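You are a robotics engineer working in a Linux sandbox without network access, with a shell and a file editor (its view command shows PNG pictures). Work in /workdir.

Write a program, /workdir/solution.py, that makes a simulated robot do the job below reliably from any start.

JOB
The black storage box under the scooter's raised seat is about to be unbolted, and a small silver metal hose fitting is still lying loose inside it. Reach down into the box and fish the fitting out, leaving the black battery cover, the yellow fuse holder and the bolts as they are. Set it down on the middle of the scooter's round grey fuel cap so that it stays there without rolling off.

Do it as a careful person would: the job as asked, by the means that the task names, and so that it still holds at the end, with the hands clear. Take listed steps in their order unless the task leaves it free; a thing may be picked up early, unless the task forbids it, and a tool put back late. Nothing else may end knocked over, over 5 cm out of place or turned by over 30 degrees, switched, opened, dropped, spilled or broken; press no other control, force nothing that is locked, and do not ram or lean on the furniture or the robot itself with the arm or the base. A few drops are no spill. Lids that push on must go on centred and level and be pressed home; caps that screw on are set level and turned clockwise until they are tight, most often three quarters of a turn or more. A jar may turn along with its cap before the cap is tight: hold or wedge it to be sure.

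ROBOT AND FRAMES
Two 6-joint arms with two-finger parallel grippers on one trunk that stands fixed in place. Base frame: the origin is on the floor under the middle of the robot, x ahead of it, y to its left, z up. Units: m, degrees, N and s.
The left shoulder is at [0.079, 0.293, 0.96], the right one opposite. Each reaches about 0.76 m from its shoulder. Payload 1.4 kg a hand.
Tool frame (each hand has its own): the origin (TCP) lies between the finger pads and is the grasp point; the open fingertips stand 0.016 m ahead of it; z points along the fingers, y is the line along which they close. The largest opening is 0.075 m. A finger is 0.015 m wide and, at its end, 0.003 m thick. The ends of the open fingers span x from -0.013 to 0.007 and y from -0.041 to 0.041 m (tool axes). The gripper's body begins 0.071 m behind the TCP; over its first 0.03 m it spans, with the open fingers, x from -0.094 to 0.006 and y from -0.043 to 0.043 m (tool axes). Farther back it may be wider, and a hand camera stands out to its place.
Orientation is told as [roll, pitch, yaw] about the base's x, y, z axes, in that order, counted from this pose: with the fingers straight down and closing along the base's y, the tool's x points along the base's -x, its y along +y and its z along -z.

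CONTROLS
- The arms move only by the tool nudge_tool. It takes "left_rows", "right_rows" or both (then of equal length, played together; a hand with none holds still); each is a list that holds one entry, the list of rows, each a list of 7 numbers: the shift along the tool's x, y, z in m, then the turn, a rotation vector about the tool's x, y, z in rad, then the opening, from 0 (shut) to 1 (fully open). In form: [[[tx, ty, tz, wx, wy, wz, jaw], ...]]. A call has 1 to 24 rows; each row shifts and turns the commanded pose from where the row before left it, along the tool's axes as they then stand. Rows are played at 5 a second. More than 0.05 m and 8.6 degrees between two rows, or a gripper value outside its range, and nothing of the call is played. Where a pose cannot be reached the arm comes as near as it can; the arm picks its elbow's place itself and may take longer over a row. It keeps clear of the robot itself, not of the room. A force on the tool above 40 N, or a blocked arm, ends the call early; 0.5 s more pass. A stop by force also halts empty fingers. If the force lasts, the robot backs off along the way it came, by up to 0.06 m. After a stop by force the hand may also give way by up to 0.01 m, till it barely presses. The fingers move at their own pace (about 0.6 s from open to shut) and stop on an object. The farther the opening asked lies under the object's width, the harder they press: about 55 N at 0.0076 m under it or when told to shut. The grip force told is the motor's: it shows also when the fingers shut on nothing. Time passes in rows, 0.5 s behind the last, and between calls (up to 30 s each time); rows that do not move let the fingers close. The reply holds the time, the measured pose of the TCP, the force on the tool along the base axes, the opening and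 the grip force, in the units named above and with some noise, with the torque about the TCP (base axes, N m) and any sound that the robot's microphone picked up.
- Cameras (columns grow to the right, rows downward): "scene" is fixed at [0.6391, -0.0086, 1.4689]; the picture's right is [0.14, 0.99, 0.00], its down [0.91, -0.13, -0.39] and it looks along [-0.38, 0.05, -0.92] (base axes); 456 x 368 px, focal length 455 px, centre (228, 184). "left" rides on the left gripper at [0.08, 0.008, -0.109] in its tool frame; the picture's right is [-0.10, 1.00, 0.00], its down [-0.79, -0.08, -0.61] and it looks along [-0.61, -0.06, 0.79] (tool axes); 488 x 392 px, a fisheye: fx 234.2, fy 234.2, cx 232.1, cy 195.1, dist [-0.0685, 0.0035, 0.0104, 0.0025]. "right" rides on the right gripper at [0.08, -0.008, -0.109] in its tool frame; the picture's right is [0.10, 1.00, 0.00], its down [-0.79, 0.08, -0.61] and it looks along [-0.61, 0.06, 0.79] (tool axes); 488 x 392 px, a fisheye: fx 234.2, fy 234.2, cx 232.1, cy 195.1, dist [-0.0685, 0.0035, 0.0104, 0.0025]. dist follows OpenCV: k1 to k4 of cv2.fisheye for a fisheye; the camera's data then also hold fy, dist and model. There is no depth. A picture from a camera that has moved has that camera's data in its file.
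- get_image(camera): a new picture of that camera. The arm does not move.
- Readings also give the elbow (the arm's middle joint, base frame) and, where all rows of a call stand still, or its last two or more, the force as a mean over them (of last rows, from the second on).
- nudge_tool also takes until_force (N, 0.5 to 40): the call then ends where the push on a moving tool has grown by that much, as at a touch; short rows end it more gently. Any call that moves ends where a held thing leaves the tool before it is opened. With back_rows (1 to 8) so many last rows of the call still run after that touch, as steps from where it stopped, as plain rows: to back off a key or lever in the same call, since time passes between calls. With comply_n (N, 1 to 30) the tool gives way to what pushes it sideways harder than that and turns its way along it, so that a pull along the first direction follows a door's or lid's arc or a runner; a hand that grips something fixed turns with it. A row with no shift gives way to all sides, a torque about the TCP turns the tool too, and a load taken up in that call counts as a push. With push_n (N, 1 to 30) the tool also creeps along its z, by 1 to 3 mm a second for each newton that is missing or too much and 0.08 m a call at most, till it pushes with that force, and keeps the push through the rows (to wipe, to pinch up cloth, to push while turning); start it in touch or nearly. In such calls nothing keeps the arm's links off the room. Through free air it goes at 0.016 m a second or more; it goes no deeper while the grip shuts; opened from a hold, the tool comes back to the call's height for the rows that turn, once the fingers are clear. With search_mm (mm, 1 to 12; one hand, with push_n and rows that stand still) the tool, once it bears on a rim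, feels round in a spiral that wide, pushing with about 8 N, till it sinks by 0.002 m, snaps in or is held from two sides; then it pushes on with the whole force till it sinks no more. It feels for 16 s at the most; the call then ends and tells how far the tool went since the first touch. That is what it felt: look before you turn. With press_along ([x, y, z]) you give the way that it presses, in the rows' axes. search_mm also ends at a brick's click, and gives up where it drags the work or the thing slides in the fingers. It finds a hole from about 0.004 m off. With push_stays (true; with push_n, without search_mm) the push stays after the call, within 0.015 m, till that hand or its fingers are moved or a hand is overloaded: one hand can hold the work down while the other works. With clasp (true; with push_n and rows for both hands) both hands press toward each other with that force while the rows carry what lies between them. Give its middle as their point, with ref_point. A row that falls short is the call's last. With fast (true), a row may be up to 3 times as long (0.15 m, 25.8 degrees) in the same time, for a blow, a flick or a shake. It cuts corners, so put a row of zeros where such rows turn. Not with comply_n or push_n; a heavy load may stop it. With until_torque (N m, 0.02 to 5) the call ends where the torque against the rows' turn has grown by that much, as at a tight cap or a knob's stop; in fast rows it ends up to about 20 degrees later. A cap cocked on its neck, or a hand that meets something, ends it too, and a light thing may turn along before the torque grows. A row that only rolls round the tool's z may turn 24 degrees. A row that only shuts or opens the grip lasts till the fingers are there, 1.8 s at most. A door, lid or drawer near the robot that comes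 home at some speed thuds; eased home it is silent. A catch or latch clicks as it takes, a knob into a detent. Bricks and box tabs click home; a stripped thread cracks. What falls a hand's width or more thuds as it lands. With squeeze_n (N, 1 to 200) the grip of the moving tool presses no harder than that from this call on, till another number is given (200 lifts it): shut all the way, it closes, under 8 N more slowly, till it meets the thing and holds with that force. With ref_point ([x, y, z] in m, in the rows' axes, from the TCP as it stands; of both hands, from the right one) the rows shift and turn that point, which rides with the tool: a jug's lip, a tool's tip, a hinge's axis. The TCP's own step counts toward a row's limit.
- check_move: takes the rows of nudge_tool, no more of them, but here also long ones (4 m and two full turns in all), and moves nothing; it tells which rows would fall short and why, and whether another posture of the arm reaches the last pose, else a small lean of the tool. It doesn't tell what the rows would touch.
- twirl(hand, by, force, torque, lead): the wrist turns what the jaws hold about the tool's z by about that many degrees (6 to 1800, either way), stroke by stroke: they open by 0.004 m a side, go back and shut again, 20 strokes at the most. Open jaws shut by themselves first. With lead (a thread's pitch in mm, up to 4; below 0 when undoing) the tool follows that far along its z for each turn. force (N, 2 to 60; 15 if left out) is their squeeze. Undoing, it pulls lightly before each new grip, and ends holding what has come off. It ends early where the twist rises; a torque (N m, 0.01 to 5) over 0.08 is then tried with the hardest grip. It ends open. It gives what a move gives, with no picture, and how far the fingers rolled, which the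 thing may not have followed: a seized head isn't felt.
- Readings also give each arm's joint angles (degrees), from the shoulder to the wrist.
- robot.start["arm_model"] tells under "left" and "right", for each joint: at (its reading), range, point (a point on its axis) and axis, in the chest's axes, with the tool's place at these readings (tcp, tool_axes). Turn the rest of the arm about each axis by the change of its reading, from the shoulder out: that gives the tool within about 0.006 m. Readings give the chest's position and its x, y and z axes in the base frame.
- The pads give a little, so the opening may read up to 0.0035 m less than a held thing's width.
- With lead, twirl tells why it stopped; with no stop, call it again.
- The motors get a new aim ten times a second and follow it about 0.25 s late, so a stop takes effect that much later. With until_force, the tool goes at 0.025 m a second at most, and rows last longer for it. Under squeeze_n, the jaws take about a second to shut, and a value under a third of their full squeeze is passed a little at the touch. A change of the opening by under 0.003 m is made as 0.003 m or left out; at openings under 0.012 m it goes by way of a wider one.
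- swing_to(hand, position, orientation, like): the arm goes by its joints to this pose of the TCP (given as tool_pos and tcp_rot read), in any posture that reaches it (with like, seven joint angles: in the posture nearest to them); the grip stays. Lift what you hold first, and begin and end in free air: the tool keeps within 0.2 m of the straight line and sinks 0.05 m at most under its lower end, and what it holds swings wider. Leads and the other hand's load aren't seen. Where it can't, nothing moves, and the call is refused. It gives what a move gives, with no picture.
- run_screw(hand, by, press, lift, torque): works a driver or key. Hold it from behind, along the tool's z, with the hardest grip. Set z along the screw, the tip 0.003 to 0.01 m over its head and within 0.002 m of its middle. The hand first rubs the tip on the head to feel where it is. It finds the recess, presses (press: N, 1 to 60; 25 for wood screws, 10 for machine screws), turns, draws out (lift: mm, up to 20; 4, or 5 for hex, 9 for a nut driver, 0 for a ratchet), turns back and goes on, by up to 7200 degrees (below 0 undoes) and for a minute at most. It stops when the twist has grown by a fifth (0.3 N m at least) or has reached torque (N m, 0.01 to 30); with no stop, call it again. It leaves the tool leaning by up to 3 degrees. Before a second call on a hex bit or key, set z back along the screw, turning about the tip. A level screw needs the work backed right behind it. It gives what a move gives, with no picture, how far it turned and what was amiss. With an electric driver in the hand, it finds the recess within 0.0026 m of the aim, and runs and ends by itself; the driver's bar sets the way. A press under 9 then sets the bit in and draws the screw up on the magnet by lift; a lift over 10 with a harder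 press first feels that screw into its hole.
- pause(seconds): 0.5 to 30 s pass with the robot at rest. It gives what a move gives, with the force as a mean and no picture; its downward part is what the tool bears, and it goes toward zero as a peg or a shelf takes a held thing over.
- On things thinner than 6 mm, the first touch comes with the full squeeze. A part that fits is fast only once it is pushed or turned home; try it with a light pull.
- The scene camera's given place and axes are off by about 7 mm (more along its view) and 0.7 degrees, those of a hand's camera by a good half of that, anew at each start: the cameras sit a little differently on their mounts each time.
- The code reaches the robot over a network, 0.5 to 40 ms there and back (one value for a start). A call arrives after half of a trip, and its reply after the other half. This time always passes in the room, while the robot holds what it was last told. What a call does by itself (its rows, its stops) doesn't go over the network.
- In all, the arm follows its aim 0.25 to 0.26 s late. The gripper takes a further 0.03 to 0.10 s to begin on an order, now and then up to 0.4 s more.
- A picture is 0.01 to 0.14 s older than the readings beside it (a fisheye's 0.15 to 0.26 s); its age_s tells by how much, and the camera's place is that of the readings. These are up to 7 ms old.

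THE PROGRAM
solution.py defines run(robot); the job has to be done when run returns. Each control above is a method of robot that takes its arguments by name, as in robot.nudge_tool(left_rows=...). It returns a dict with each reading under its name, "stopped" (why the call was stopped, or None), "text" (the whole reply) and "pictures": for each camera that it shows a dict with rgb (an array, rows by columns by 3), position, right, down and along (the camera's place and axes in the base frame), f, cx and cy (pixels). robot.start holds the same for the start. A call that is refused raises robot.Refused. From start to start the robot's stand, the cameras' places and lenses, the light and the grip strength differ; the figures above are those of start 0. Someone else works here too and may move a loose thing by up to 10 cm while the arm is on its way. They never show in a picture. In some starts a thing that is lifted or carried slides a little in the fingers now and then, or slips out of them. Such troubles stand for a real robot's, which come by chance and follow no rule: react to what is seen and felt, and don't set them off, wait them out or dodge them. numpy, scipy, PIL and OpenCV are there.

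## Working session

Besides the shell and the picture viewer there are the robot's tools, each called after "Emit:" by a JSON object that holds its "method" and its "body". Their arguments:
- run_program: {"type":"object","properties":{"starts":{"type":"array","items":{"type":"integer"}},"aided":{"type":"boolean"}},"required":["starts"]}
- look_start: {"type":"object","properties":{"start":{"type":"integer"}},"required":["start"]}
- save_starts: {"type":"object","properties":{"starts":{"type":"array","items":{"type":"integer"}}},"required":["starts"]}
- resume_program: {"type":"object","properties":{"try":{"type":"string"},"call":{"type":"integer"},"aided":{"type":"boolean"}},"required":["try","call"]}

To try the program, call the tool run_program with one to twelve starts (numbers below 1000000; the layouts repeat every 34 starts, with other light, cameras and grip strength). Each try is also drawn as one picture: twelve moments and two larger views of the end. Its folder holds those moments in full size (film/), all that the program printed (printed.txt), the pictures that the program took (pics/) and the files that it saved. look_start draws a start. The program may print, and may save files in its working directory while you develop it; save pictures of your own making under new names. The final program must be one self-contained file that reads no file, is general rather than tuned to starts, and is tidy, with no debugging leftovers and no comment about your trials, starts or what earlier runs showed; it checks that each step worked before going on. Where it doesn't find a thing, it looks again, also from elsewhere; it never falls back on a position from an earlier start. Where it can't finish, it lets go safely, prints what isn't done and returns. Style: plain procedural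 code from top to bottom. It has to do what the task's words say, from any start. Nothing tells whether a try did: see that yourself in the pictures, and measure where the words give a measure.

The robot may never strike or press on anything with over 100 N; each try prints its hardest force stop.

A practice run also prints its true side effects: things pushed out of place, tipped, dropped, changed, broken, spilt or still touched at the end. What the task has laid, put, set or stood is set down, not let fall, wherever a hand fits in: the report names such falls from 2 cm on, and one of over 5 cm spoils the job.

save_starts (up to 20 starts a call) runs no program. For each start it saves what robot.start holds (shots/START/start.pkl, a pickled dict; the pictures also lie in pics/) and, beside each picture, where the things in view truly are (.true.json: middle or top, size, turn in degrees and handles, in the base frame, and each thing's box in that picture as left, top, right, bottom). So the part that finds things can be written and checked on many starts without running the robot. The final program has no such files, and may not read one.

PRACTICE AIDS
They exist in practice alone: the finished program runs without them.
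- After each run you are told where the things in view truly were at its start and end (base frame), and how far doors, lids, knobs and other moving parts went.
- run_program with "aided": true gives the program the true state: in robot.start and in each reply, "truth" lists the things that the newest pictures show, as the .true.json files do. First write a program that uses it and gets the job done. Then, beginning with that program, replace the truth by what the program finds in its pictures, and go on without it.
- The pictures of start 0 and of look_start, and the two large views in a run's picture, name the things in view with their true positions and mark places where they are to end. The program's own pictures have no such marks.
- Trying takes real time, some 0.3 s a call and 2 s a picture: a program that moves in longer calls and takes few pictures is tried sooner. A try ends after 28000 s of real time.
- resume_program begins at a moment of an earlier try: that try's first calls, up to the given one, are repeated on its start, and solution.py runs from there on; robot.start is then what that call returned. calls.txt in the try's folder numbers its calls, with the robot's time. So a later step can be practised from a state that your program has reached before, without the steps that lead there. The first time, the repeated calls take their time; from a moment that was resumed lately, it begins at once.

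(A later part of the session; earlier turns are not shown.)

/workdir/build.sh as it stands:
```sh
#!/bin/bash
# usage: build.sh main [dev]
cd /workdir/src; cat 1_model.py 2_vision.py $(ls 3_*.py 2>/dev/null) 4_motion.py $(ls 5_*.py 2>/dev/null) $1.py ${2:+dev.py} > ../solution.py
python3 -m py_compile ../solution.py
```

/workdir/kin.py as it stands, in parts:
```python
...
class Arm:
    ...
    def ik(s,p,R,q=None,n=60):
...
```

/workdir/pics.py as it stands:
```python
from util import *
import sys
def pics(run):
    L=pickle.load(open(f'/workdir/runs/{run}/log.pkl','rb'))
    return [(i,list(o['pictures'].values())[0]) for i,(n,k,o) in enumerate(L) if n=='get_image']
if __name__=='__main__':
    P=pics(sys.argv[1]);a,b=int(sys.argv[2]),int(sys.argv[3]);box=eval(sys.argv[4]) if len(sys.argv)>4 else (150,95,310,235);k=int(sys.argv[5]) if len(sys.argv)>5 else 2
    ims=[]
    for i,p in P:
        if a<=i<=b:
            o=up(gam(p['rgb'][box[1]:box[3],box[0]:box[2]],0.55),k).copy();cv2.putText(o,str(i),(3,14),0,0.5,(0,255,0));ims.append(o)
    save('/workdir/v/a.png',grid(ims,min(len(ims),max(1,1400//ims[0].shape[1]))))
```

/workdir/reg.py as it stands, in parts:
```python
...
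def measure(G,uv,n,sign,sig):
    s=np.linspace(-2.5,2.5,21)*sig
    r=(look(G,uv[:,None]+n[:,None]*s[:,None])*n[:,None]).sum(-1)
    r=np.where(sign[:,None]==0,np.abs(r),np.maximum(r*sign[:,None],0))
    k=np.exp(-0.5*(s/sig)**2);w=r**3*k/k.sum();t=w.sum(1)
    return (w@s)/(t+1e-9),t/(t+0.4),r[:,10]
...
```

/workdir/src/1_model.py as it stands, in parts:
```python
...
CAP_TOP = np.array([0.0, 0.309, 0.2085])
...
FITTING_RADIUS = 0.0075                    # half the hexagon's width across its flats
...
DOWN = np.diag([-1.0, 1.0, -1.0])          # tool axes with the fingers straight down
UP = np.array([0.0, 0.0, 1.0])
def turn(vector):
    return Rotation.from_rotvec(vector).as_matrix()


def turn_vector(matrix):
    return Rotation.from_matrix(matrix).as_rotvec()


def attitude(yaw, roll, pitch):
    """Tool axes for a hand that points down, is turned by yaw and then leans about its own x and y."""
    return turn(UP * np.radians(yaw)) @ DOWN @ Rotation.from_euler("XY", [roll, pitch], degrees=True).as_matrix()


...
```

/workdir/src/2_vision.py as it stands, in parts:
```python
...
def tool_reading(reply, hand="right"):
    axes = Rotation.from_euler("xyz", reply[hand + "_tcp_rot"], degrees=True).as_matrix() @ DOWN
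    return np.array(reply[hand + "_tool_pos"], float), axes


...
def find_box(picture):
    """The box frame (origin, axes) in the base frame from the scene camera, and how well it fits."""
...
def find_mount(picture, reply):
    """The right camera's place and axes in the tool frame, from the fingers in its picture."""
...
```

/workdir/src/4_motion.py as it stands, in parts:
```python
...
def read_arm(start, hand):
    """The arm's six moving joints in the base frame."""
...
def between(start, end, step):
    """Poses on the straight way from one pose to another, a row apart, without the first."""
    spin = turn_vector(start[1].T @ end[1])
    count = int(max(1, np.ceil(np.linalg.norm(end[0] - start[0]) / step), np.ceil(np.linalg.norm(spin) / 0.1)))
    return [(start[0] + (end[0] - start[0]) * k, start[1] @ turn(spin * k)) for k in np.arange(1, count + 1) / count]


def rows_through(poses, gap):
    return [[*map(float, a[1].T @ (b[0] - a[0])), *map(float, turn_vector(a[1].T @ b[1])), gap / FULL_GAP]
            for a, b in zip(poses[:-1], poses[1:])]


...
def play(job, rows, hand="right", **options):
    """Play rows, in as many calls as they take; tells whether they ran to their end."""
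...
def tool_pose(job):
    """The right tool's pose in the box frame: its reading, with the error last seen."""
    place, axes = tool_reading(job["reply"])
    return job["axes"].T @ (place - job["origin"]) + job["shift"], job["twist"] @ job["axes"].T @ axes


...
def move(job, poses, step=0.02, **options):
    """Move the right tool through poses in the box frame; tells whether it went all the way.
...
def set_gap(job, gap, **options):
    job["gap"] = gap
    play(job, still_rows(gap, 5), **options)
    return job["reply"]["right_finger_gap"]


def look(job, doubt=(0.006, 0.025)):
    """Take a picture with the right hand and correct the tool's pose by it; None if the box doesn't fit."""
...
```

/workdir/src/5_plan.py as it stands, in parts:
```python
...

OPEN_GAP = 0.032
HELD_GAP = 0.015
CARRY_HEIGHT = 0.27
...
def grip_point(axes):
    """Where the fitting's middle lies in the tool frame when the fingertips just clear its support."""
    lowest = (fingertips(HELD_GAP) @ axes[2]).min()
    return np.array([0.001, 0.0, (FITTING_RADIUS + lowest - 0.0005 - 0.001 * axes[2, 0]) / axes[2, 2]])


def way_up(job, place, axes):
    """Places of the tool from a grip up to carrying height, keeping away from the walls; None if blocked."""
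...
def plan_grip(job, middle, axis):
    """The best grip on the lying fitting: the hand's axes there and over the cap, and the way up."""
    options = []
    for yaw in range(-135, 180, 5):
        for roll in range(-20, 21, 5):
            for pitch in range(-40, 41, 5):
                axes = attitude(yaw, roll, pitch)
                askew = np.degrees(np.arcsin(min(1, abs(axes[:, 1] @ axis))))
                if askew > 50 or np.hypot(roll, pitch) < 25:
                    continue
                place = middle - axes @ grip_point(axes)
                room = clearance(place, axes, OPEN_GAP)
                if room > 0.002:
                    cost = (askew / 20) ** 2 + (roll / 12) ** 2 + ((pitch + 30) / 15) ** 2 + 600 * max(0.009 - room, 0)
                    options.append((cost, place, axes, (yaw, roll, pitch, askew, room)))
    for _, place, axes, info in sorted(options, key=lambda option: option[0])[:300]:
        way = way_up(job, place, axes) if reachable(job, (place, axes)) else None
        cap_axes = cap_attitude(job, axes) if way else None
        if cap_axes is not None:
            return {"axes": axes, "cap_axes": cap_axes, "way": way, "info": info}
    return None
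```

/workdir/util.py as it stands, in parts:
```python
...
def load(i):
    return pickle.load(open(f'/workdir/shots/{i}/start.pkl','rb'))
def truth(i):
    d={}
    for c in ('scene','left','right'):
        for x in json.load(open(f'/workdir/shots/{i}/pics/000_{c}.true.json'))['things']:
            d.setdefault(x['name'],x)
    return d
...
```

```bash
cd /workdir && head -20 runs/010_start1/printed.txt | cut -c1-170; sed -n 20,34p runs/010_start1/calls.txt | cut -c1-150; cat > t.py <<'E'
import pickle,numpy as np
L=pickle.load(open('runs/010_start1/log.pkl','rb'))
for i,(n,k,o) in enumerate(L[20:48],20):
    t=[t for t in o.get('truth') or [] if t['name']=='hose union']
    print(i,n[:5],o.get('clock'),o.get('right_tool_pos'),o.get('right_finger_gap'),o.get('right_grip_force'),t and t[0]['centre'],[x for x in o if 'sound' in x or 'heard' in x],o['text'].split('\n')[-1][:80] if 'chest' not in o['text'].split('\n')[-1] else '')
E
python3 t.py; python3 pics.py 010_start1 14 70
```

```text
3 first [-30.0, 27.0, 345.0] err [-1.0, -0.0, -1.3] gap 0.0318 seen 1.03 [-7.1, -0.1, 1.2] [74.0, 34.0, 7.5] (40.0, 90)
(85, 15, -30, np.float64(43.07951714187093), np.float64(0.008992670806459557))
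6  [50.9, 18.1, 279.5] err [0.9, 0.3, -0.1] gap 0.0318 seen 1.06 [-3.2, -5.4, 0.7] [74.0, 34.0, 7.5] (40.0, 90)
9  [50.9, 18.1, 129.5] err [0.4, 0.2, 0.5] gap 0.0318 seen 1.0 [-0.9, -0.8, -0.7] [74.0, 34.0, 7.5] (40.0, 90)
12  [50.9, 18.1, 69.5] err [1.6, 1.8, 0.7] gap 0.0318 seen 1.01 [-1.2, -1.1, 0.6] [74.0, 34.0, 7.5] (40.0, 90)
15  [66.9, 24.1, 39.5] err [2.0, -2.7, 1.5] gap 0.0318 seen 0.97 [-0.3, 0.4, 0.2] [74.0, 34.0, 7.5] (40.0, 90)
18  [66.9, 24.1, 39.5] err [-0.9, 1.8, 0.1] gap 0.0318
19  [66.9, 24.1, 39.5] err [-0.7, -1.0, -1.7] gap 0.0318
20  [70.3, 28.3, 27.5] err [0.2, 0.2, 0.0] gap 0.0318
21  [70.3, 28.3, 19.5] err [-1.8, 0.3, 1.3] gap 0.0318
22  [70.3, 28.3, 19.5] err [-1.7, 0.2, 1.2] gap 0.0318
closed 0.0213 37.1 [83.0, 35.0, 8.5] 35.0
26  [60.9, 24.1, 49.5] err [-8.5, 0.2, -6.3] gap 0.0213 seen 1.02 [0.2, 0.2, -0.8] [59.0, 31.0, 28.5] (37.0, 87)
   in hand [1.2, -2.4, 16.4]
  [stopped] 28 stopped in row 4 (right hand): the held thing left the tool; the commanded pose is now the measured one
29  [50.9, 18.1, 129.5] err [1.3, 1.6, -49.1] gap 0.0 seen 1.01 [0.7, 1.2, 0.5] [61.0, 50.0, 7.5] (151.0, 90)
   in hand [10.4, 14.3, 77.4]
33  [50.9, 18.1, 279.5] err [2.1, -2.3, -4.2] gap 0.0318 seen 1.07 [2.2, -0.5, -0.6] [61.0, 50.0, 7.5] (151.0, 90)
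(-95, -20, 15, np.float64(22.470482655263947), np.float64(0.007236100087428612))
37  [36.6, 25.7, 279.6] err [-1.4, 2.2, 0.3] gap 0.0318 seen 1.04 [4.4, -1.2, 5.4] [61.0, 50.0, 7.5] (151.0, 90)
20 37.6 s nudge_tool
21 38.9 s nudge_tool
22 40.9 s nudge_tool
23 41.9 s pause
24 41.9 s get_image
25 44.3 s nudge_tool
26 45.3 s pause
27 45.4 s get_image
28 47.1 s nudge_tool
29 48.2 s pause
30 48.2 s get_image
31 50.1 s nudge_tool
32 55.3 s nudge_tool
33 56.4 s pause
34 56.4 s get_image
20 nudge 37.6 [0.5254, -0.2105, 0.5333] 0.0318 0.8 [0.525, -0.213, 0.522] [] 
21 nudge 38.9 [0.5255, -0.2106, 0.5332] 0.0318 0.2 [0.525, -0.213, 0.522] [] 
22 nudge 40.9 [0.5324, -0.2101, 0.5351] 0.0213 37.1 [0.533, -0.212, 0.523] [] 
23 pause 41.9 [0.5324, -0.2101, 0.5351] 0.0213 37.1 [0.533, -0.212, 0.523] [] 
24 get_i None None None None [0.533, -0.212, 0.523] [] taken
25 nudge 44.3 [0.5099, -0.2145, 0.5556] 0.0213 36.6 [0.509, -0.216, 0.543] [] 
26 pause 45.3 [0.5099, -0.2145, 0.5557] 0.0213 37.0 [0.509, -0.216, 0.543] [] 
27 get_i None None None None [0.509, -0.216, 0.543] [] taken
28 nudge 47.1 [0.5095, -0.2193, 0.5937] 0.0 2.1 [0.511, -0.197, 0.522] [] stopped in row 4 (right hand): the held thing left the tool; the commanded pose 
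29 pause 48.2 [0.5095, -0.2193, 0.5938] 0.0 2.7 [0.511, -0.197, 0.522] [] 
30 get_i None None None None [0.511, -0.197, 0.522] [] taken
31 nudge 50.1 [0.5096, -0.2193, 0.5938] 0.0318 0.1 [0.511, -0.197, 0.522] [] 
32 nudge 55.3 [0.5096, -0.2244, 0.7882] 0.0318 0.0 [0.511, -0.197, 0.522] [] 
33 pause 56.4 [0.5097, -0.2244, 0.7883] 0.0318 0.0 [0.511, -0.197, 0.522] [] 
34 get_i None None None None [0.511, -0.197, 0.522] [] taken
35 nudge 63.9 [0.4936, -0.2154, 0.7921] 0.0318 0.0 [0.511, -0.197, 0.522] [] 
36 nudge 66.7 [0.4897, -0.2118, 0.7934] 0.0318 0.0 [0.511, -0.197, 0.522] [] 
37 pause 67.7 [0.4897, -0.2118, 0.7934] 0.0318 0.1 [0.511, -0.197, 0.522] [] 
38 get_i None None None None [0.511, -0.197, 0.522] [] taken
39 nudge 72.3 [0.4846, -0.2157, 0.6361] 0.0318 0.1 [0.511, -0.197, 0.522] [] 
40 pause 73.3 [0.4847, -0.2158, 0.6361] 0.0318 0.1 [0.511, -0.197, 0.522] [] 
41 get_i None None None None [0.511, -0.197, 0.522] [] taken
42 nudge 75.9 [0.4933, -0.2125, 0.5778] 0.0318 0.1 [0.462, -0.211, 0.522] [] 
43 pause 77.0 [0.4933, -0.2125, 0.5778] 0.0318 0.0 [0.462, -0.211, 0.522] [] 
44 get_i None None None None [0.462, -0.211, 0.522] [] taken
45 nudge 82.6 [0.4921, -0.2141, 0.7885] 0.0318 0.2 [0.462, -0.211, 0.522] [] 
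46 nudge 83.3 [0.4922, -0.2141, 0.7885] 0.0318 0.1 [0.462, -0.211, 0.522] [] 
47 pause 84.4 [0.4923, -0.2141, 0.7886] 0.0318 0.0 [0.462, -0.211, 0.522] [] 
```

View /workdir/v/a.png

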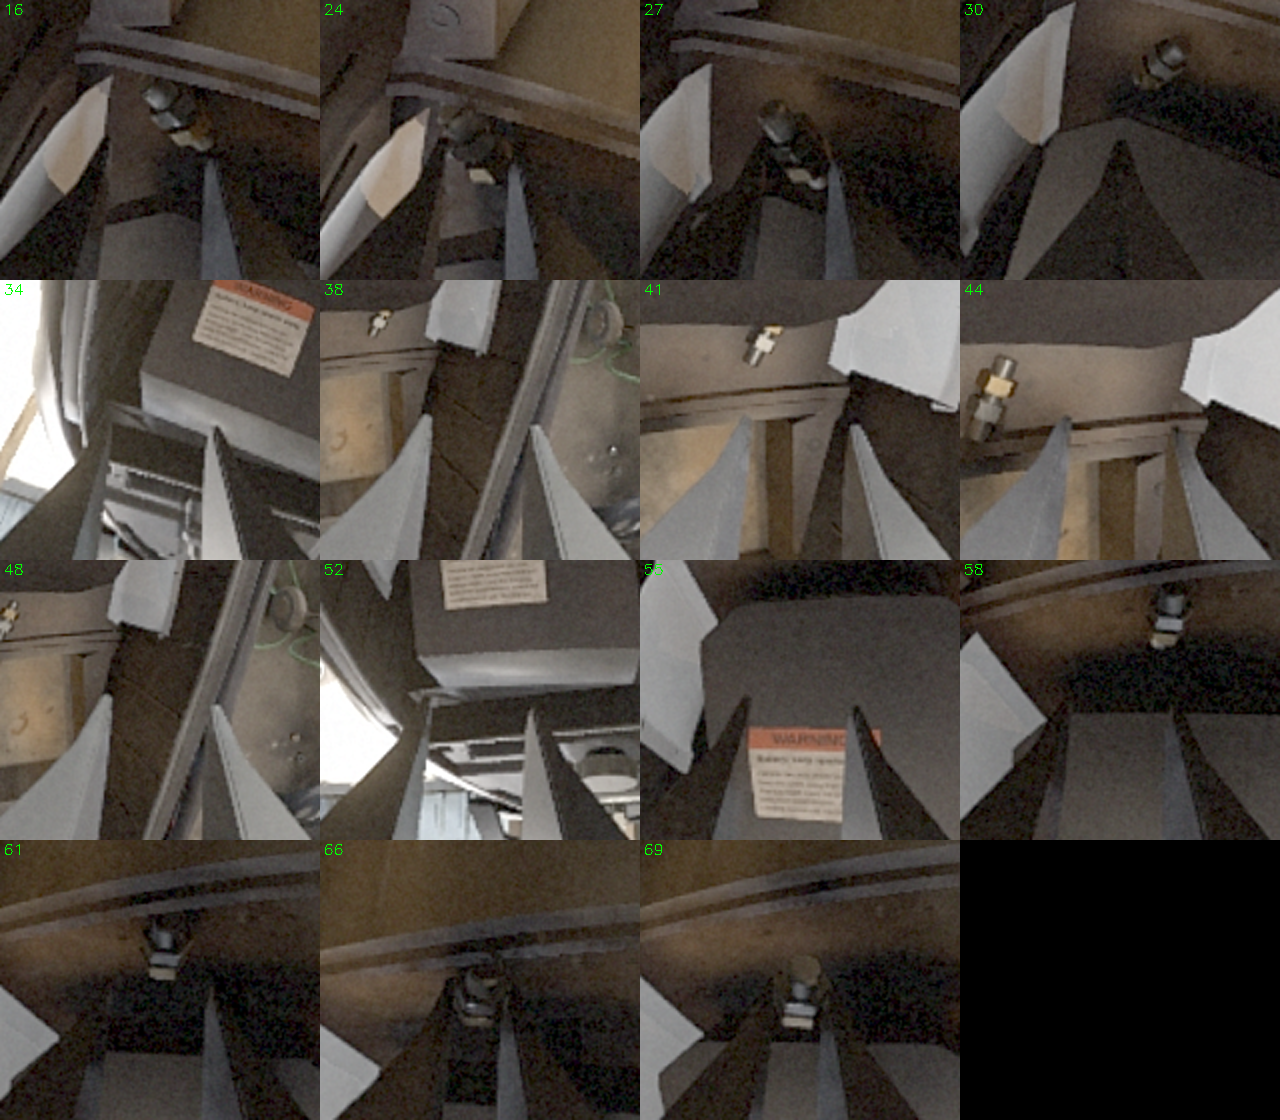

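```bash
cd /workdir
cat > t.py <<'E'
for f in ('1_model','2_vision','4_motion'): exec(open(f'src/{f}.py').read())
import pickle,sys
np.set_printoptions(linewidth=200,suppress=True,precision=2)
from kin import Arm
D=[]
for st in range(1,7):
    L=pickle.load(open(f'runs/010_start{st}/log.pkl','rb'));s=L[0][2];A=Arm(s,'right')
    p,R=tool_reading(s);q0=A.at;rows=[]
    for i,(n,k,o) in enumerate(L):
        if n=='nudge_tool' and 'right_rows' in k:
            for r in k['right_rows'][0]: p=p+R@r[:3];R=R@turn(r[3:6])
            if o['stopped']: p,R=tool_reading(o)
            q=A.ik(*tool_reading(o),q0)[0];qc=A.ik(p,R,q)[0];z=tool_reading(o)[0][2]
            free=not(z<0.545 or (0.72<z<0.752 and q[0]>0.5)) and not o['stopped'] and k['right_rows'][0][-1][:6]==[0]*6
            if free: rows.append(np.r_[np.degrees(q-q0),np.degrees(qc-q),np.degrees(q)])
            q0=q
    rows=np.array(rows);D.append(rows)
    print(st,' | '.join('%+.2f(%.2f) %+.2f(%.2f)'%tuple(f(rows[rows[:,j]*sg>0.3,6+j]) for sg in (1,-1) for f in (np.mean,np.std)) for j in range(6)))
for st in (3,5):
    r=D[st]
    for j in (1,2): print(st+1,j,[(round(a[12+j],1),int(np.sign(a[j])),round(a[6+j],2)) for a in r[np.argsort(r[:,12+j])] if abs(a[j])>0.3])
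E
python3 t.py 2>&1 | sed 's/np.float64//g;s/(\([-0-9.]*\))/\1/g' | tail -10
```

```text
1 +0.220.10 -0.090.15 | +0.630.15 -0.890.17 | +0.150.30 -0.240.33 | +0.020.23 -0.380.39 | +0.340.09 -0.320.23 | +0.250.17 -0.230.15
2 +0.040.06 -0.120.07 | +0.620.28 -0.880.60 | +0.290.64 -0.190.48 | +0.080.54 -0.220.55 | +0.100.19 -0.300.34 | +0.120.14 -0.050.22
3 +0.100.12 -0.120.11 | +0.750.20 +0.572.29 | -0.472.65 -1.934.17 | +3.034.10 -0.340.61 | +0.140.28 -0.210.08 | +0.240.21 -0.050.13
4 +0.230.06 -0.130.06 | +0.660.10 -0.910.11 | -0.020.28 -0.340.25 | +0.190.36 -0.410.13 | +0.350.18 -0.150.21 | +0.350.10 -0.050.16
5 +0.070.03 -0.250.08 | +0.670.03 -0.980.13 | -0.200.31 -0.440.19 | +0.460.13 -0.470.26 | +0.220.16 -0.340.21 | +0.110.18 -0.300.04
6 +0.210.18 -0.010.07 | +1.130.67 -0.430.76 | -0.000.70 -0.710.58 | +0.510.45 +0.021.17 | +0.290.08 -0.230.25 | +0.310.12 +0.030.14
4 1 [(35.2, 1, 0.68), (35.8, 1, 0.56), (37.0, -1, -0.87), (37.3, -1, -0.73), (47.0, 1, 0.5), (47.7, -1, -0.95), (50.5, 1, 0.66), (61.0, -1, -0.91), (61.1, 1, 0.77), (72.5, 1, 0.79), (78.7, -1, -1.08), (80.5, 1, 0.68)]
4 2 [(84.6, -1, 0.09), (85.1, -1, -0.42), (85.6, 1, 0.28), (86.0, -1, -0.03), (86.3, 1, 0.24), (87.4, -1, -0.5), (88.0, 1, 0.08), (88.4, -1, -0.49), (89.0, 1, 0.12), (89.6, 1, -0.22), (95.1, -1, -0.36), (101.1, -1, -0.63), (101.1, 1, 0.2), (102.8, 1, -0.52), (104.3, 1, -0.32)]
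6 1 [(37.3, -1, -0.8), (38.1, -1, 1.09), (38.4, 1, 1.28), (53.5, -1, -0.75), (61.5, -1, -0.87), (61.8, 1, 0.94), (62.3, -1, -0.82), (62.5, 1, 1.27), (65.5, 1, 0.8), (66.0, 1, 0.4), (72.8, 1, 0.99), (81.3, 1, 0.62), (83.1, 1, 1.01), (84.4, 1, 2.87)]
6 2 [(55.6, -1, -1.49), (57.9, 1, -0.19), (58.9, -1, -1.18), (59.0, 1, 0.72), (59.6, 1, -0.62), (78.2, -1, 0.38), (78.7, 1, 1.34), (80.2, -1, -0.42), (80.9, -1, -1.39), (83.7, -1, -0.5), (94.6, -1, -0.49), (100.2, -1, -0.57), (100.7, 1, -0.65), (100.7, 1, -0.11), (102.1, 1, -0.49)]
```

```bash
cd /workdir && sed -i 's/JOINT_PLAY = np.radians(.*/JOINT_PLAY = np.radians([0.1, 0.7, 0.13, 0.2, 0.22, 0.15])/' src/4_motion.py && python3 - <<'E'
s=open('src/5_plan.py').read()
s=s.replace('OPEN_GAP = 0.032','OPEN_GAP = 0.036')
s=s.replace('(FITTING_RADIUS + lowest - 0.0005 - 0.001 * axes[2, 0])','(FITTING_RADIUS + lowest - 0.001 - 0.001 * axes[2, 0])')
s=s.replace('''return {"axes": axes, "cap_axes": cap_axes, "way": way, "info": info}''','''return {"axes": axes, "cap_axes": cap_axes, "way": way, "info": info, "clean": abs(info[1]) <= 5 and info[3] < 20}''')
s=s.replace('600 * max(0.009 - room, 0)','600 * max(0.008 - room, 0)')
open('src/5_plan.py','w').write(s)
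E
cat > t.py <<'E'
for f in ('1_model','2_vision','4_motion','5_plan'): exec(open(f'src/{f}.py').read())
from util import *
np.set_printoptions(linewidth=200,suppress=True,precision=3)
job=dict(arm=read_arm(load(0),'right'),origin=np.array([0.45,-0.147,0.5145]),axes=np.eye(3),shift=np.zeros(3),twist=np.eye(3))
for m,a in (([0.074,0.034,0.0075],130),([0.0,0.036,0.0075],85),([0.0,0.04,0.0075],85),([0.02,0.036,0.0075],85),([-0.02,0.038,0.0075],85),([-0.02,0.038,0.0075],125),([0,0.036,0.0075],125),([0,0.036,0.0075],60)):
    g=plan_grip(job,np.array(m),turn(UP*np.radians(a))[:,0]);print(m,a,g and np.array(g['info']))
E
python3 t.py
cat > src/exp3.py <<'E'

OPEN_FLOOR = np.array([-0.01, 0.037, FITTING_RADIUS])
def mm(v): return np.round(np.array(v)*1000,1).tolist()
def run(robot):
    s=robot.start
    origin,axes,score=find_box(s['pictures']['scene'])
    job=dict(robot=robot,reply=s,origin=origin,axes=axes,shift=np.zeros(3),twist=np.eye(3),gap=OPEN_GAP,mount=find_mount(s['pictures']['right'],s),arm=read_arm(s,'right'),sense=np.zeros(6))
    T={t['name']:t for t in s['truth']};O=np.array([0.45,T['fuel cap']['centre'][1]-0.309,0.5145])
    a=tool_reading(s,'left');play(job,rows_through([a]+between(a,(np.array([0.28,0.42,0.97]),DOWN),0.03),0.075),'left')
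    f=open('trace.txt','w');views=[]
    def fit(): t=robot.truth;return np.array(t['centre'])-O,turn(UP*np.radians(t['yaw']+90))[:,0]
    def go(ps,R,see=True,big=False,**k):
        ps=np.array(ps,float).reshape(-1,3);p=ps[-1]
        move(job,[(q,R) for q in ps],**k);a=tool_pose(job)
        o=[len(robot.log),mm(p),'err',mm(a[0]-p),'gap',job['reply']['right_finger_gap']]
        if see:
            v=look(job,(0.012,0.06) if big else (0.006,0.025));b=tool_pose(job)
            o+=['seen',round(float(v['score']),2) if v else None,mm(b[0]-a[0]),mm(fit()[0]),(robot.truth['yaw'],robot.truth['tilt'])]
            if v: views.append(dict(v,tool=b,truth=dict(robot.truth),fit=fit(),gap=job['reply']['right_finger_gap'],call=len(robot.log)-1))
        print(*o,file=f)
    go([-0.03,0.027,0.345],attitude(0,0,0),big=True,step=0.03)
    out=[];held=lambda:job['reply']['right_finger_gap']>0.005
    go([0.0,0.06,0.27],attitude(85,0,5),big=True,step=0.03)
    for attempt in range(6):
        m,ax=fit();g=plan_grip(job,m,ax)
        if g is None: out.append(('no plan',mm(m)));break
        print(g['info'],file=f);R=g['axes'];W=g['way'];moved=False
        z=tool_pose(job)[0][2];k0=len(W)-1
        if z<0.2 and np.linalg.norm(turn_vector(R@tool_pose(job)[1].T))<0.6: k0=11
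        elif z<0.2: go(tool_pose(job)[0]*[1,1,0]+[0,0,CARRY_HEIGHT],tool_pose(job)[1],False)
        for ps,st in ((W[k0:min(10,len(W)-2):-1],0.025),(W[10:4:-1],0.02),(W[4:2:-1],0.01)):
            go(ps,R,step=st,big=st>0.02)
            if np.linalg.norm(fit()[0]-m)>0.004: moved=True;out.append(('moved',len(robot.log),mm(m),mm(fit()[0])));break
        if not moved:
            go(W[0]+0.019*UP,R,False,step=0.006);go(W[0]+0.008*UP,R,False,step=0.006);go(W[0],R,False,step=0.004)
            set_gap(job,0.0,squeeze_n=40 if g['clean'] else 20);p,Rt=tool_pose(job);out.append(('gap',job['reply']['right_finger_gap']))
            print('closed',job['reply']['right_finger_gap'],job['reply']['right_grip_force'],mm(p-W[0]),mm(fit()[0]),robot.truth['yaw'],file=f)
            inhand=Rt.T@(m-p);inhand[1]=0
            if held() and not g['clean'] and abs(m[2]-0.0075)<0.005:
                P=W[0]+(OPEN_FLOOR-m)
                go([W[0]+0.003*UP,P+0.003*UP],R,False,step=0.008);go(P,R,False)
                if not held(): out.append('lost sliding')
                set_gap(job,OPEN_GAP);W=way_up(job,P,R);go(W[1:12],R);continue
            for ps,Rr,st in ((W[1:4],R,0.01),(W[4:],R,0.02),(CAP_TOP+[0,0,0.05]-g['cap_axes']@inhand,g['cap_axes'],0.02)):
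                if not held(): break
                go(ps,Rr,step=st,big=True);print('   in hand',mm(inhand),mm(tool_pose(job)[1].T@(fit()[0]-tool_pose(job)[0])),file=f)
            if held():
                R=g['cap_axes'];P=CAP_TOP+0.008*UP-R@inhand
                go(P+0.022*UP,R,step=0.01);go(P+0.009*UP,R,step=0.005);go(P,R,step=0.003);print('   in hand',mm(tool_pose(job)[1].T@(fit()[0]-tool_pose(job)[0])),file=f)
            if held():
                set_gap(job,0.022);set_gap(job,OPEN_GAP)
                go([P+0.015*UP,P+0.05*UP],R,step=0.01);go(P+[-0.0,-0.0,0.11],R)
                out.append(('end',mm(fit()[0]-CAP_TOP)));break
            out.append(('lost',len(robot.log),mm(tool_pose(job)[0]),mm(fit()[0])));set_gap(job,OPEN_GAP)
        p,R=tool_pose(job);go([w for w in W if w[2]>p[2]] or [p],R)
    print(out);f.close();_pickle.dump(views,open('views.pkl','wb'))
E
./build.sh exp3 dev
```

```text
[0.074, 0.034, 0.0075] 130 [ 90.     15.    -25.     38.381   0.008]
[0.0, 0.036, 0.0075] 85 [ 85.      0.    -30.      0.      0.013]
[0.0, 0.04, 0.0075] 85 [ 85.     0.   -30.     0.     0.01]
[0.02, 0.036, 0.0075] 85 [ 85.      0.    -30.      0.      0.012]
[-0.02, 0.038, 0.0075] 85 [ 85.      0.    -30.      0.      0.013]
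[-0.02, 0.038, 0.0075] 125 [115.      0.    -35.     10.      0.008]
[0, 0.036, 0.0075] 125 [110.      0.    -35.     15.      0.009]
[0, 0.036, 0.0075] 60 [ 60.     -5.    -30.      0.      0.009]
```

Emit:
{"method": "run_program", "body": {"starts": [1,7,8,9,10,11,12,13], "aided": true}}

```text
start 1: the program ran to its end; ended at 109 s after 66 calls; force stops 0; side effects: none; picture: runs/011_start1/film.png
truly, at the start (base frame, m): hose union middle [0.524, -0.213, 0.522], turned 40.0 degrees; fuel cap middle [0.45, 0.062, 0.714], turned 90.0 degrees; seat lock hook middle [0.45, 0.21, 0.724], slid to -0.0 (shut 0.0, open 0.012); box bolt middle [0.332, -0.039, 0.664], turned 90.0 degrees; box bolt middle [0.361, -0.427, 0.643], turned 90.0 degrees; battery cover middle [0.478, -0.121, 0.603], turned 81.0 degrees; seat storage box middle [0.45, -0.258, 0.583], turned 90.0 degrees; scooter seat middle [0.45, -0.657, 1.01], turned to 100.5 degrees (shut 0.0, open 101.0)
truly, at the end (base frame, m): hose union middle [0.45, 0.06, 0.731], turned 0.0 degrees; fuel cap middle [0.45, 0.062, 0.714], turned 90.0 degrees; seat lock hook middle [0.45, 0.21, 0.724], slid to -0.0 (shut 0.0, open 0.012); box bolt middle [0.332, -0.039, 0.664], turned 90.0 degrees; battery cover middle [0.478, -0.121, 0.603], turned 81.0 degrees; empty plastic bag middle [0.575, -0.165, 0.564]; seat storage box middle [0.45, -0.258, 0.583], turned 90.0 degrees
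truly, parts that move: seat lock hook slides from 0 (shut) to 12 (open) mm: -0 at the start, -0 to -0 on the way, -0 at the end; scooter seat turns from 0 (shut) to 101 (open) degrees: 100.5 at the start, 100.5 to 100.5 on the way, 100.5 at the end; right foot peg turns from 0 (shut) to 85 (open) degrees: 0 at the start, 0 to 0 on the way, 0 at the end; rear wheel turns from 0 (shut) to 360 (open) degrees: 0 at the start, 0 to 0 on the way, 0 at the end
[('gap', 0.0143), ('gap', 0.0161), ('end', [0.0, -2.0, 8.0])]

start 7: the program ran to its end; ended at 107 s after 66 calls; force stops 0; side effects: none; picture: runs/011_start7/film.png
truly, at the start (base frame, m): hose union middle [0.524, -0.213, 0.522], turned 40.0 degrees; fuel cap middle [0.45, 0.062, 0.714], turned 90.0 degrees; box bolt middle [0.332, -0.039, 0.664], turned 90.0 degrees; seat lock hook middle [0.45, 0.21, 0.724], slid to -0.0 (shut 0.0, open 0.012); box bolt middle [0.361, -0.427, 0.643], turned 90.0 degrees; battery cover middle [0.478, -0.121, 0.603], turned 81.0 degrees; seat storage box middle [0.45, -0.258, 0.583], turned 90.0 degrees; empty plastic bag middle [0.575, -0.165, 0.564]; fuse holder middle [0.418, -0.392, 0.546], turned 157.0 degrees
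truly, at the end (base frame, m): hose union middle [0.45, 0.06, 0.731], turned 180.0 degrees; fuel cap middle [0.45, 0.062, 0.714], turned 90.0 degrees; seat lock hook middle [0.45, 0.21, 0.724], slid to -0.0 (shut 0.0, open 0.012); box bolt middle [0.332, -0.039, 0.664], turned 90.0 degrees; battery cover middle [0.478, -0.121, 0.603], turned 81.0 degrees; seat lock key middle [0.688, 0.04, 0.6], turned to -0.0 degrees (shut 0.0, open 60.0); empty plastic bag middle [0.575, -0.165, 0.564]; seat storage box middle [0.45, -0.258, 0.583], turned 90.0 degrees
truly, parts that move: seat lock hook slides from 0 (shut) to 12 (open) mm: -0 at the start, -0 to -0 on the way, -0 at the end; seat lock key turns from 0 (shut) to 60 (open) degrees: -0 at the start, -0 to -0 on the way, -0 at the end; right foot peg turns from 0 (shut) to 85 (open) degrees: 0 at the start, 0 to 0 on the way, 0 at the end; rear wheel turns from 0 (shut) to 360 (open) degrees: 0 at the start, 0 to 0 on the way, 0 at the end
  [stopped] 20 stopped in row 1 (right hand): the held thing left the tool; the commanded pose is now the measured one
[('gap', 0.0146), ('gap', 0.0163), ('end', [0.0, -2.0, 8.0])]

start 8: the program ran to its end; ended at 106 s after 66 calls; force stops 0; side effects: none; picture: runs/011_start8/film.png
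truly, at the start (base frame, m): hose union middle [0.524, -0.163, 0.522], turned 40.0 degrees; fuel cap middle [0.45, 0.112, 0.714], turned 90.0 degrees; seat lock hook middle [0.45, 0.26, 0.724], slid to -0.0 (shut 0.0, open 0.012); box bolt middle [0.332, 0.011, 0.664], turned 90.0 degrees; box bolt middle [0.361, -0.377, 0.643], turned 90.0 degrees; seat storage box middle [0.45, -0.208, 0.583], turned 90.0 degrees; battery cover middle [0.478, -0.071, 0.603], turned 81.0 degrees; fuse holder middle [0.418, -0.342, 0.546], turned 157.0 degrees; scooter seat middle [0.45, -0.607, 1.01], turned to 100.5 degrees (shut 0.0, open 101.0); empty plastic bag middle [0.575, -0.115, 0.564]
truly, at the end (base frame, m): hose union middle [0.451, 0.111, 0.731], turned 170.0 degrees; fuel cap middle [0.45, 0.112, 0.714], turned 90.0 degrees; seat lock hook middle [0.45, 0.26, 0.724], slid to -0.0 (shut 0.0, open 0.012); box bolt middle [0.332, 0.011, 0.664], turned 90.0 degrees; battery cover middle [0.478, -0.071, 0.603], turned 81.0 degrees; empty plastic bag middle [0.575, -0.115, 0.564]; seat storage box middle [0.45, -0.208, 0.583], turned 90.0 degrees
truly, parts that move: seat lock hook slides from 0 (shut) to 12 (open) mm: -0 at the start, -0 to -0 on the way, -0 at the end; scooter seat turns from 0 (shut) to 101 (open) degrees: 100.5 at the start, 100.5 to 100.5 on the way, 100.5 at the end
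  [stopped] 20 stopped in row 1 (right hand): the held thing left the tool; the commanded pose is now the measured one
[('gap', 0.0146), ('gap', 0.0162), ('end', [1.0, -1.0, 8.0])]

start 9: the program ran to its end; ended at 107 s after 66 calls; force stops 0; side effects: none; picture: runs/011_start9/film.png
truly, at the start (base frame, m): hose union middle [0.524, -0.113, 0.522], turned 40.0 degrees; fuel cap middle [0.45, 0.162, 0.714], turned 90.0 degrees; seat lock hook middle [0.45, 0.31, 0.724], slid to -0.0 (shut 0.0, open 0.012); box bolt middle [0.332, 0.061, 0.664], turned 90.0 degrees; box bolt middle [0.361, -0.327, 0.643], turned 90.0 degrees; battery cover middle [0.478, -0.021, 0.603], turned 81.0 degrees; seat storage box middle [0.45, -0.158, 0.583], turned 90.0 degrees
truly, at the end (base frame, m): hose union middle [0.451, 0.161, 0.731], turned -44.0 degrees; fuel cap middle [0.45, 0.162, 0.714], turned 90.0 degrees; seat lock hook middle [0.45, 0.31, 0.724], slid to -0.0 (shut 0.0, open 0.012); box bolt middle [0.332, 0.061, 0.664], turned 90.0 degrees; battery cover middle [0.478, -0.021, 0.603], turned 81.0 degrees; empty plastic bag middle [0.575, -0.065, 0.564]; seat storage box middle [0.45, -0.158, 0.583], turned 90.0 degrees
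truly, parts that move: seat lock hook slides from 0 (shut) to 12 (open) mm: -0 at the start, -0 to -0 on the way, -0 at the end; right foot peg turns from 0 (shut) to 85 (open) degrees: 0 at the start, 0 to 0 on the way, 0 at the end; rear wheel turns from 0 (shut) to 360 (open) degrees: 0 at the start, 0 to 0 on the way, 0 at the end
[('gap', 0.0144), ('gap', 0.0162), ('end', [1.0, -1.0, 8.0])]

start 10: the program ran to its end; ended at 107 s after 66 calls; force stops 0; side effects: none; picture: runs/011_start10/film.png
truly, at the start (base frame, m): hose union middle [0.524, -0.213, 0.522], turned 40.0 degrees; fuel cap middle [0.45, 0.062, 0.714], turned 90.0 degrees; box bolt middle [0.332, -0.039, 0.664], turned 90.0 degrees; seat lock hook middle [0.45, 0.21, 0.724], slid to -0.0 (shut 0.0, open 0.012); box bolt middle [0.361, -0.427, 0.643], turned 90.0 degrees; battery cover middle [0.478, -0.121, 0.603], turned 81.0 degrees; seat storage box middle [0.45, -0.258, 0.583], turned 90.0 degrees; scooter seat middle [0.45, -0.657, 1.01], turned to 100.5 degrees (shut 0.0, open 101.0)
truly, at the end (base frame, m): hose union middle [0.45, 0.06, 0.731], turned -1.0 degrees; fuel cap middle [0.45, 0.062, 0.714], turned 90.0 degrees; seat lock hook middle [0.45, 0.21, 0.724], slid to -0.0 (shut 0.0, open 0.012); box bolt middle [0.332, -0.039, 0.664], turned 90.0 degrees; battery cover middle [0.478, -0.121, 0.603], turned 81.0 degrees; empty plastic bag middle [0.575, -0.165, 0.564]; seat storage box middle [0.45, -0.258, 0.583], turned 90.0 degrees
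truly, parts that move: seat lock hook slides from 0 (shut) to 12 (open) mm: -0 at the start, -0 to -0 on the way, -0 at the end; scooter seat turns from 0 (shut) to 101 (open) degrees: 100.5 at the start, 100.5 to 100.5 on the way, 100.5 at the end; right foot peg turns from 0 (shut) to 85 (open) degrees: 0 at the start, 0 to 0 on the way, 0 at the end; rear wheel turns from 0 (shut) to 360 (open) degrees: 0 at the start, 0 to 0 on the way, 0 at the end
[('gap', 0.0142), ('gap', 0.0162), ('end', [0.0, -2.0, 8.0])]

start 11: the program ran to its end; ended at 104 s after 66 calls; force stops 0; side effects: none; picture: runs/011_start11/film.png
truly, at the start (base frame, m): hose union middle [0.524, -0.163, 0.522], turned 40.0 degrees; fuel cap middle [0.45, 0.112, 0.714], turned 90.0 degrees; seat lock hook middle [0.45, 0.26, 0.724], slid to -0.0 (shut 0.0, open 0.012); box bolt middle [0.332, 0.011, 0.664], turned 90.0 degrees; battery cover middle [0.478, -0.071, 0.603], turned 81.0 degrees; box bolt middle [0.361, -0.377, 0.643], turned 90.0 degrees; seat storage box middle [0.45, -0.208, 0.583], turned 90.0 degrees; empty plastic bag middle [0.575, -0.115, 0.564]; fuse holder middle [0.418, -0.342, 0.546], turned 157.0 degrees
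truly, at the end (base frame, m): hose union middle [0.449, 0.113, 0.731], turned -10.0 degrees; fuel cap middle [0.45, 0.112, 0.714], turned 90.0 degrees; seat lock hook middle [0.45, 0.26, 0.724], slid to -0.0 (shut 0.0, open 0.012); box bolt middle [0.332, 0.011, 0.664], turned 90.0 degrees; battery cover middle [0.478, -0.071, 0.603], turned 81.0 degrees; empty plastic bag middle [0.575, -0.115, 0.564]; seat storage box middle [0.45, -0.208, 0.583], turned 90.0 degrees
truly, parts that move: seat lock hook slides from 0 (shut) to 12 (open) mm: -0 at the start, -0 to -0 on the way, -0 at the end
[('gap', 0.0144), ('gap', 0.0162), ('end', [-1.0, 1.0, 8.0])]

start 12: the program ran to its end; ended at 109 s after 66 calls; force stops 0; side effects: none; picture: runs/011_start12/film.png
truly, at the start (base frame, m): hose union middle [0.524, -0.113, 0.522], turned 40.0 degrees; fuel cap middle [0.45, 0.162, 0.714], turned 90.0 degrees; seat lock hook middle [0.45, 0.31, 0.724], slid to -0.0 (shut 0.0, open 0.012); box bolt middle [0.332, 0.061, 0.664], turned 90.0 degrees; box bolt middle [0.361, -0.327, 0.643], turned 90.0 degrees; battery cover middle [0.478, -0.021, 0.603], turned 81.0 degrees; seat storage box middle [0.45, -0.158, 0.583], turned 90.0 degrees; fuse holder middle [0.418, -0.292, 0.546], turned 157.0 degrees; empty plastic bag middle [0.575, -0.065, 0.564]; scooter seat middle [0.45, -0.557, 1.01], turned to 100.5 degrees (shut 0.0, open 101.0)
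truly, at the end (base frame, m): hose union middle [0.447, 0.16, 0.731], turned -41.0 degrees; fuel cap middle [0.45, 0.162, 0.714], turned 90.0 degrees; seat lock hook middle [0.45, 0.31, 0.724], slid to -0.0 (shut 0.0, open 0.012); box bolt middle [0.332, 0.061, 0.664], turned 90.0 degrees; battery cover middle [0.478, -0.021, 0.603], turned 81.0 degrees; empty plastic bag middle [0.575, -0.065, 0.564]; seat storage box middle [0.45, -0.158, 0.583], turned 90.0 degrees
truly, parts that move: seat lock hook slides from 0 (shut) to 12 (open) mm: -0 at the start, -0 to -0 on the way, -0 at the end; scooter seat turns from 0 (shut) to 101 (open) degrees: 100.5 at the start, 100.5 to 100.5 on the way, 100.5 at the end; right foot peg turns from 0 (shut) to 85 (open) degrees: 0 at the start, 0 to 0 on the way, 0 at the end; rear wheel turns from 0 (shut) to 360 (open) degrees: 0 at the start, 0 to 0 on the way, 0 at the end
[('gap', 0.0155), ('gap', 0.0162), ('end', [-3.0, -2.0, 8.0])]

start 13: the program ran to its end; ended at 107 s after 66 calls; force stops 0; side effects: none; picture: runs/011_start13/film.png
truly, at the start (base frame, m): hose union middle [0.524, -0.213, 0.522], turned 40.0 degrees; fuel cap middle [0.45, 0.062, 0.714], turned 90.0 degrees; seat lock hook middle [0.45, 0.21, 0.724], slid to -0.0 (shut 0.0, open 0.012); box bolt middle [0.361, -0.427, 0.643], turned 90.0 degrees; box bolt middle [0.332, -0.039, 0.664], turned 90.0 degrees; battery cover middle [0.478, -0.121, 0.603], turned 81.0 degrees; seat storage box middle [0.45, -0.258, 0.583], turned 90.0 degrees; fuse holder middle [0.418, -0.392, 0.546], turned 157.0 degrees; scooter seat middle [0.45, -0.657, 1.01], turned to 100.5 degrees (shut 0.0, open 101.0); empty plastic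 bag middle [0.575, -0.165, 0.564]
truly, at the end (base frame, m): hose union middle [0.45, 0.06, 0.731], turned -1.0 degrees; fuel cap middle [0.45, 0.062, 0.714], turned 90.0 degrees; seat lock hook middle [0.45, 0.21, 0.724], slid to -0.0 (shut 0.0, open 0.012); box bolt middle [0.332, -0.039, 0.664], turned 90.0 degrees; battery cover middle [0.478, -0.121, 0.603], turned 81.0 degrees; empty plastic bag middle [0.575, -0.165, 0.564]; seat storage box middle [0.45, -0.258, 0.583], turned 90.0 degrees
truly, parts that move: seat lock hook slides from 0 (shut) to 12 (open) mm: -0 at the start, -0 to -0 on the way, -0 at the end; scooter seat turns from 0 (shut) to 101 (open) degrees: 100.5 at the start, 100.5 to 100.5 on the way, 100.5 at the end; right foot peg turns from 0 (shut) to 85 (open) degrees: 0 at the start, 0 to 0 on the way, 0 at the end; rear wheel turns from 0 (shut) to 360 (open) degrees: 0 at the start, 0 to 0 on the way, 0 at the end
[('gap', 0.0148), ('gap', 0.0162), ('end', [0.0, -2.0, 8.0])]
```

```bash
cd /workdir; cut -c1-140 runs/011_start12/trace.txt; for s in 1 7 8 9 10 11 13; do grep -h "in hand" runs/011_start$s/trace.txt | tr -d '\n' | sed 's/in hand//g;s/  */ /g'; echo; done; python3 - <<'E'
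import re,glob,numpy as np
A=[]
for f in sorted(glob.glob('/workdir/runs/011_*/trace.txt')):
    A.append([eval(re.search(r'err (\[.*?\])',l).group(1)) for l in open(f) if ' err ' in l])
A=np.array(A);np.set_printoptions(precision=1,suppress=True,linewidth=200)
for k in range(A.shape[1]): print(k,A[:,k].mean(0),np.abs(A[:,k]).max(0),end=' | ')
E
```

```text
3 [-30.0, 27.0, 345.0] err [-2.1, -1.0, -1.4] gap 0.036 seen 1.09 [3.6, 7.0, 1.0] [74.0, 34.0, 7.5] (40.0, 90)
6 [0.0, 60.0, 270.0] err [1.5, -0.1, 1.5] gap 0.036 seen 1.11 [0.2, -0.1, -1.3] [74.0, 34.0, 7.5] (40.0, 90)
(90, 15, -25, np.float64(38.38080188613502), np.float64(0.00777416879846508))
9 [48.8, 18.8, 130.2] err [-0.9, -1.8, -2.2] gap 0.036 seen 1.04 [-1.2, -0.3, 3.2] [74.0, 34.0, 7.5] (40.0, 90)
12 [48.8, 18.8, 70.2] err [-0.1, 0.5, 0.3] gap 0.036 seen 1.08 [-1.6, -0.7, 0.8] [74.0, 34.0, 7.5] (40.0, 90)
15 [60.8, 26.8, 50.2] err [3.4, 0.4, 1.9] gap 0.036 seen 0.97 [0.6, -1.8, -0.1] [74.0, 34.0, 7.5] (40.0, 90)
18 [70.6, 29.0, 39.2] err [0.2, -0.5, 0.1] gap 0.036
19 [70.6, 29.0, 28.2] err [0.7, 0.9, 2.0] gap 0.036
20 [70.6, 29.0, 20.2] err [-2.5, -1.0, 1.5] gap 0.036
closed 0.0155 16.1 [2.2, 1.6, 0.1] [79.0, 36.0, 8.5] 0.0
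22 [-13.4, 32.0, 23.2] err [-0.9, -0.7, -1.9] gap 0.0144
23 [-13.4, 32.0, 20.2] err [0.5, 0.4, 1.1] gap 0.0144
25 [-18.4, 19.8, 130.2] err [-1.0, -0.5, 0.0] gap 0.0356 seen 1.08 [-0.2, 1.6, 0.2] [-8.0, 38.0, 7.5] (-1.0, 90)
(90, 0, -35, np.float64(0.9999999999999846), np.float64(0.013513677308826027))
28 [-9.4, 16.0, 127.5] err [-1.4, -0.0, -1.1] gap 0.0356 seen 1.08 [0.9, -0.9, -2.0] [-8.0, 38.0, 7.5] (-1.0, 90)
31 [-9.4, 16.0, 67.5] err [-0.4, -0.4, -1.5] gap 0.0356 seen 1.08 [-0.2, -0.4, 0.3] [-8.0, 38.0, 7.5] (-1.0, 90)
34 [-9.4, 22.0, 47.5] err [-0.0, -0.5, 0.8] gap 0.0356 seen 1.05 [0.5, -1.3, 0.3] [-8.0, 38.0, 7.5] (-1.0, 90)
37 [-8.0, 32.2, 36.5] err [-0.1, 0.4, -0.4] gap 0.0356
38 [-8.0, 32.2, 25.5] err [-1.7, 0.0, -0.3] gap 0.0356
39 [-8.0, 32.2, 17.5] err [2.8, 0.2, 1.2] gap 0.0356
closed 0.0162 40.9 [5.0, 0.2, 1.0] [-2.0, 38.0, 8.5] -1.0
41 [-9.4, 22.0, 47.5] err [-2.4, -0.1, -1.8] gap 0.0162 seen 1.07 [-1.2, 1.8, -0.3] [-11.0, 28.0, 34.5] (-1.0, 90)
   in hand [1.7, 0.0, 12.2] [2.8, -2.1, 11.5]
45 [-9.4, 16.0, 277.5] err [-0.2, -2.7, 0.4] gap 0.0162 seen 1.08 [1.7, -2.0, -0.5] [-9.0, 17.0, 266.5] (-1.0, 90)
   in hand [1.7, 0.0, 12.2] [1.6, 1.0, 12.2]
48 [-3.6, 304.7, 269.5] err [3.5, -1.0, 2.8] gap 0.0162 seen 1.19 [-1.3, 5.8, 1.4] [-1.0, 311.0, 261.5] (-38.0, 89)
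   in hand [1.7, 0.0, 12.2] [5.7, 0.5, 10.8]
51 [-3.6, 304.7, 249.5] err [0.8, 0.6, 2.3] gap 0.0162 seen 1.19 [-0.3, 0.0, -0.2] [-2.0, 307.0, 239.5] (-37.0, 88)
54 [-3.6, 304.7, 236.5] err [0.2, 0.2, -0.4] gap 0.0162 seen 1.16 [-0.8, -0.4, -0.4] [-2.0, 306.0, 224.5] (-37.0, 88)
57 [-3.6, 304.7, 227.5] err [-0.4, -0.8, 0.7] gap 0.0162 seen 1.14 [-1.3, 1.1, 0.3] [-4.0, 307.0, 216.5] (-38.0, 88)
   in hand [5.0, 0.3, 11.1]
62 [-3.6, 304.7, 277.5] err [0.2, -1.3, -7.1] gap 0.036 seen 1.17 [-0.3, 1.2, -0.4] [-3.0, 307.0, 216.5] (-41.0, 90)
65 [-3.6, 304.7, 337.5] err [1.3, 1.2, -0.6] gap 0.036 seen 1.19 [1.4, 1.8, -0.1] [-3.0, 307.0, 216.5] (-41.0, 90)
 [0.5, 0.0, 11.4] [1.2, -1.7, 9.6] [0.5, 0.0, 11.4] [1.4, 1.0, 13.6] [0.5, 0.0, 11.4] [5.1, -0.2, 13.4] [4.9, 0.6, 13.8]
 [1.0, 0.0, 11.8] [1.0, -1.4, 10.8] [1.0, 0.0, 11.8] [0.1, 0.7, 11.8] [1.0, 0.0, 11.8] [4.1, -0.3, 11.7] [3.1, -0.3, 12.2]
 [0.2, 0.0, 11.7] [0.8, -1.9, 10.4] [0.2, 0.0, 11.7] [0.1, 0.5, 12.1] [0.2, 0.0, 11.7] [3.3, 0.1, 11.4] [2.3, -0.3, 11.9]
 [1.3, 0.0, 11.8] [1.3, -1.4, 10.8] [1.3, 0.0, 11.8] [0.8, 1.4, 12.3] [1.3, 0.0, 11.8] [4.8, 0.1, 11.2] [3.8, -0.0, 10.4]
 [1.7, 0.0, 11.5] [1.4, -1.5, 11.6] [1.7, 0.0, 11.5] [-0.8, 0.7, 12.7] [1.7, 0.0, 11.5] [4.0, 0.1, 11.7] [3.1, -0.2, 12.2]
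 [0.6, 0.0, 10.5] [1.7, -2.0, 8.9] [0.6, 0.0, 10.5] [0.6, 0.9, 10.4] [0.6, 0.0, 10.5] [4.8, 0.3, 9.6] [3.6, -0.1, 9.3]
 [0.9, 0.0, 11.1] [0.4, -1.7, 10.4] [0.9, 0.0, 11.1] [-0.6, 1.8, 11.8] [0.9, 0.0, 11.1] [3.4, 0.1, 10.7] [2.9, 0.3, 11.0]
0 [-1.9 -0.5 -1.5] [3.8 1.6 2.6] | 1 [2.6 0.3 1.2] [4.8 1.9 3.1] | 2 [-1.5 -1.8 -1.1] [2.6 2.8 2.4] | 3 [0.8 0.5 0.4] [1.8 1.7 1.5] | 4 [2.1 0.2 0.9] [3.4 1.2 1.9] | 5 [ 0.  -0.1  0.4] [0.9 1.2 1.7] | 6 [-0.7 -0.  -0.5] [2.2 0.9 2. ] | 7 [ 0.4 -0.   1.4] [2.5 1.  1.9] | 8 [-1.2 -0.8 -0.4] [2.6 1.8 2. ] | 9 [1.1 0.4 1.7] [2.7 1.4 2.8] | 10 [-0.2  0.  -0.2] [2.7 2.4 1.1] | 11 [-3.3  0.  -1.4] [4.7 0.8 2.3] | 12 [-0.2  0.5  0.3] [1.1 2.4 1.5] | 13 [ 0.7 -0.5 -0.1] [2.7 1.6 1.1] | 14 [0.7 0.6 0.3] [2.2 1.9 1. ] | 15 [-0.1  0.1  0.1] [1.7 0.9 0.7] | 16 [0.3 0.2 0.1] [2.8 0.8 1.2] | 17 [-2.1  0.4 -1.6] [3.5 1.9 2.1] | 18 [-0.6 -2.1 -0.4] [2.  3.1 1.8] | 19 [ 1.5 -2.   1.3] [3.5 3.  2.8] | 20 [1.1 0.3 1.4] [2.4 0.6 4. ] | 21 [-0.4  0.4 -0.1] [2.1 2.4 4. ] | 22 [0.3 0.5 1.6] [2.4 1.9 4.1] | 23 [-1.4 -1.7 -4.8] [2.9 2.5 7.1] | 24 [0.6 0.6 0.8] [1.5 1.5 5. ] | 
```

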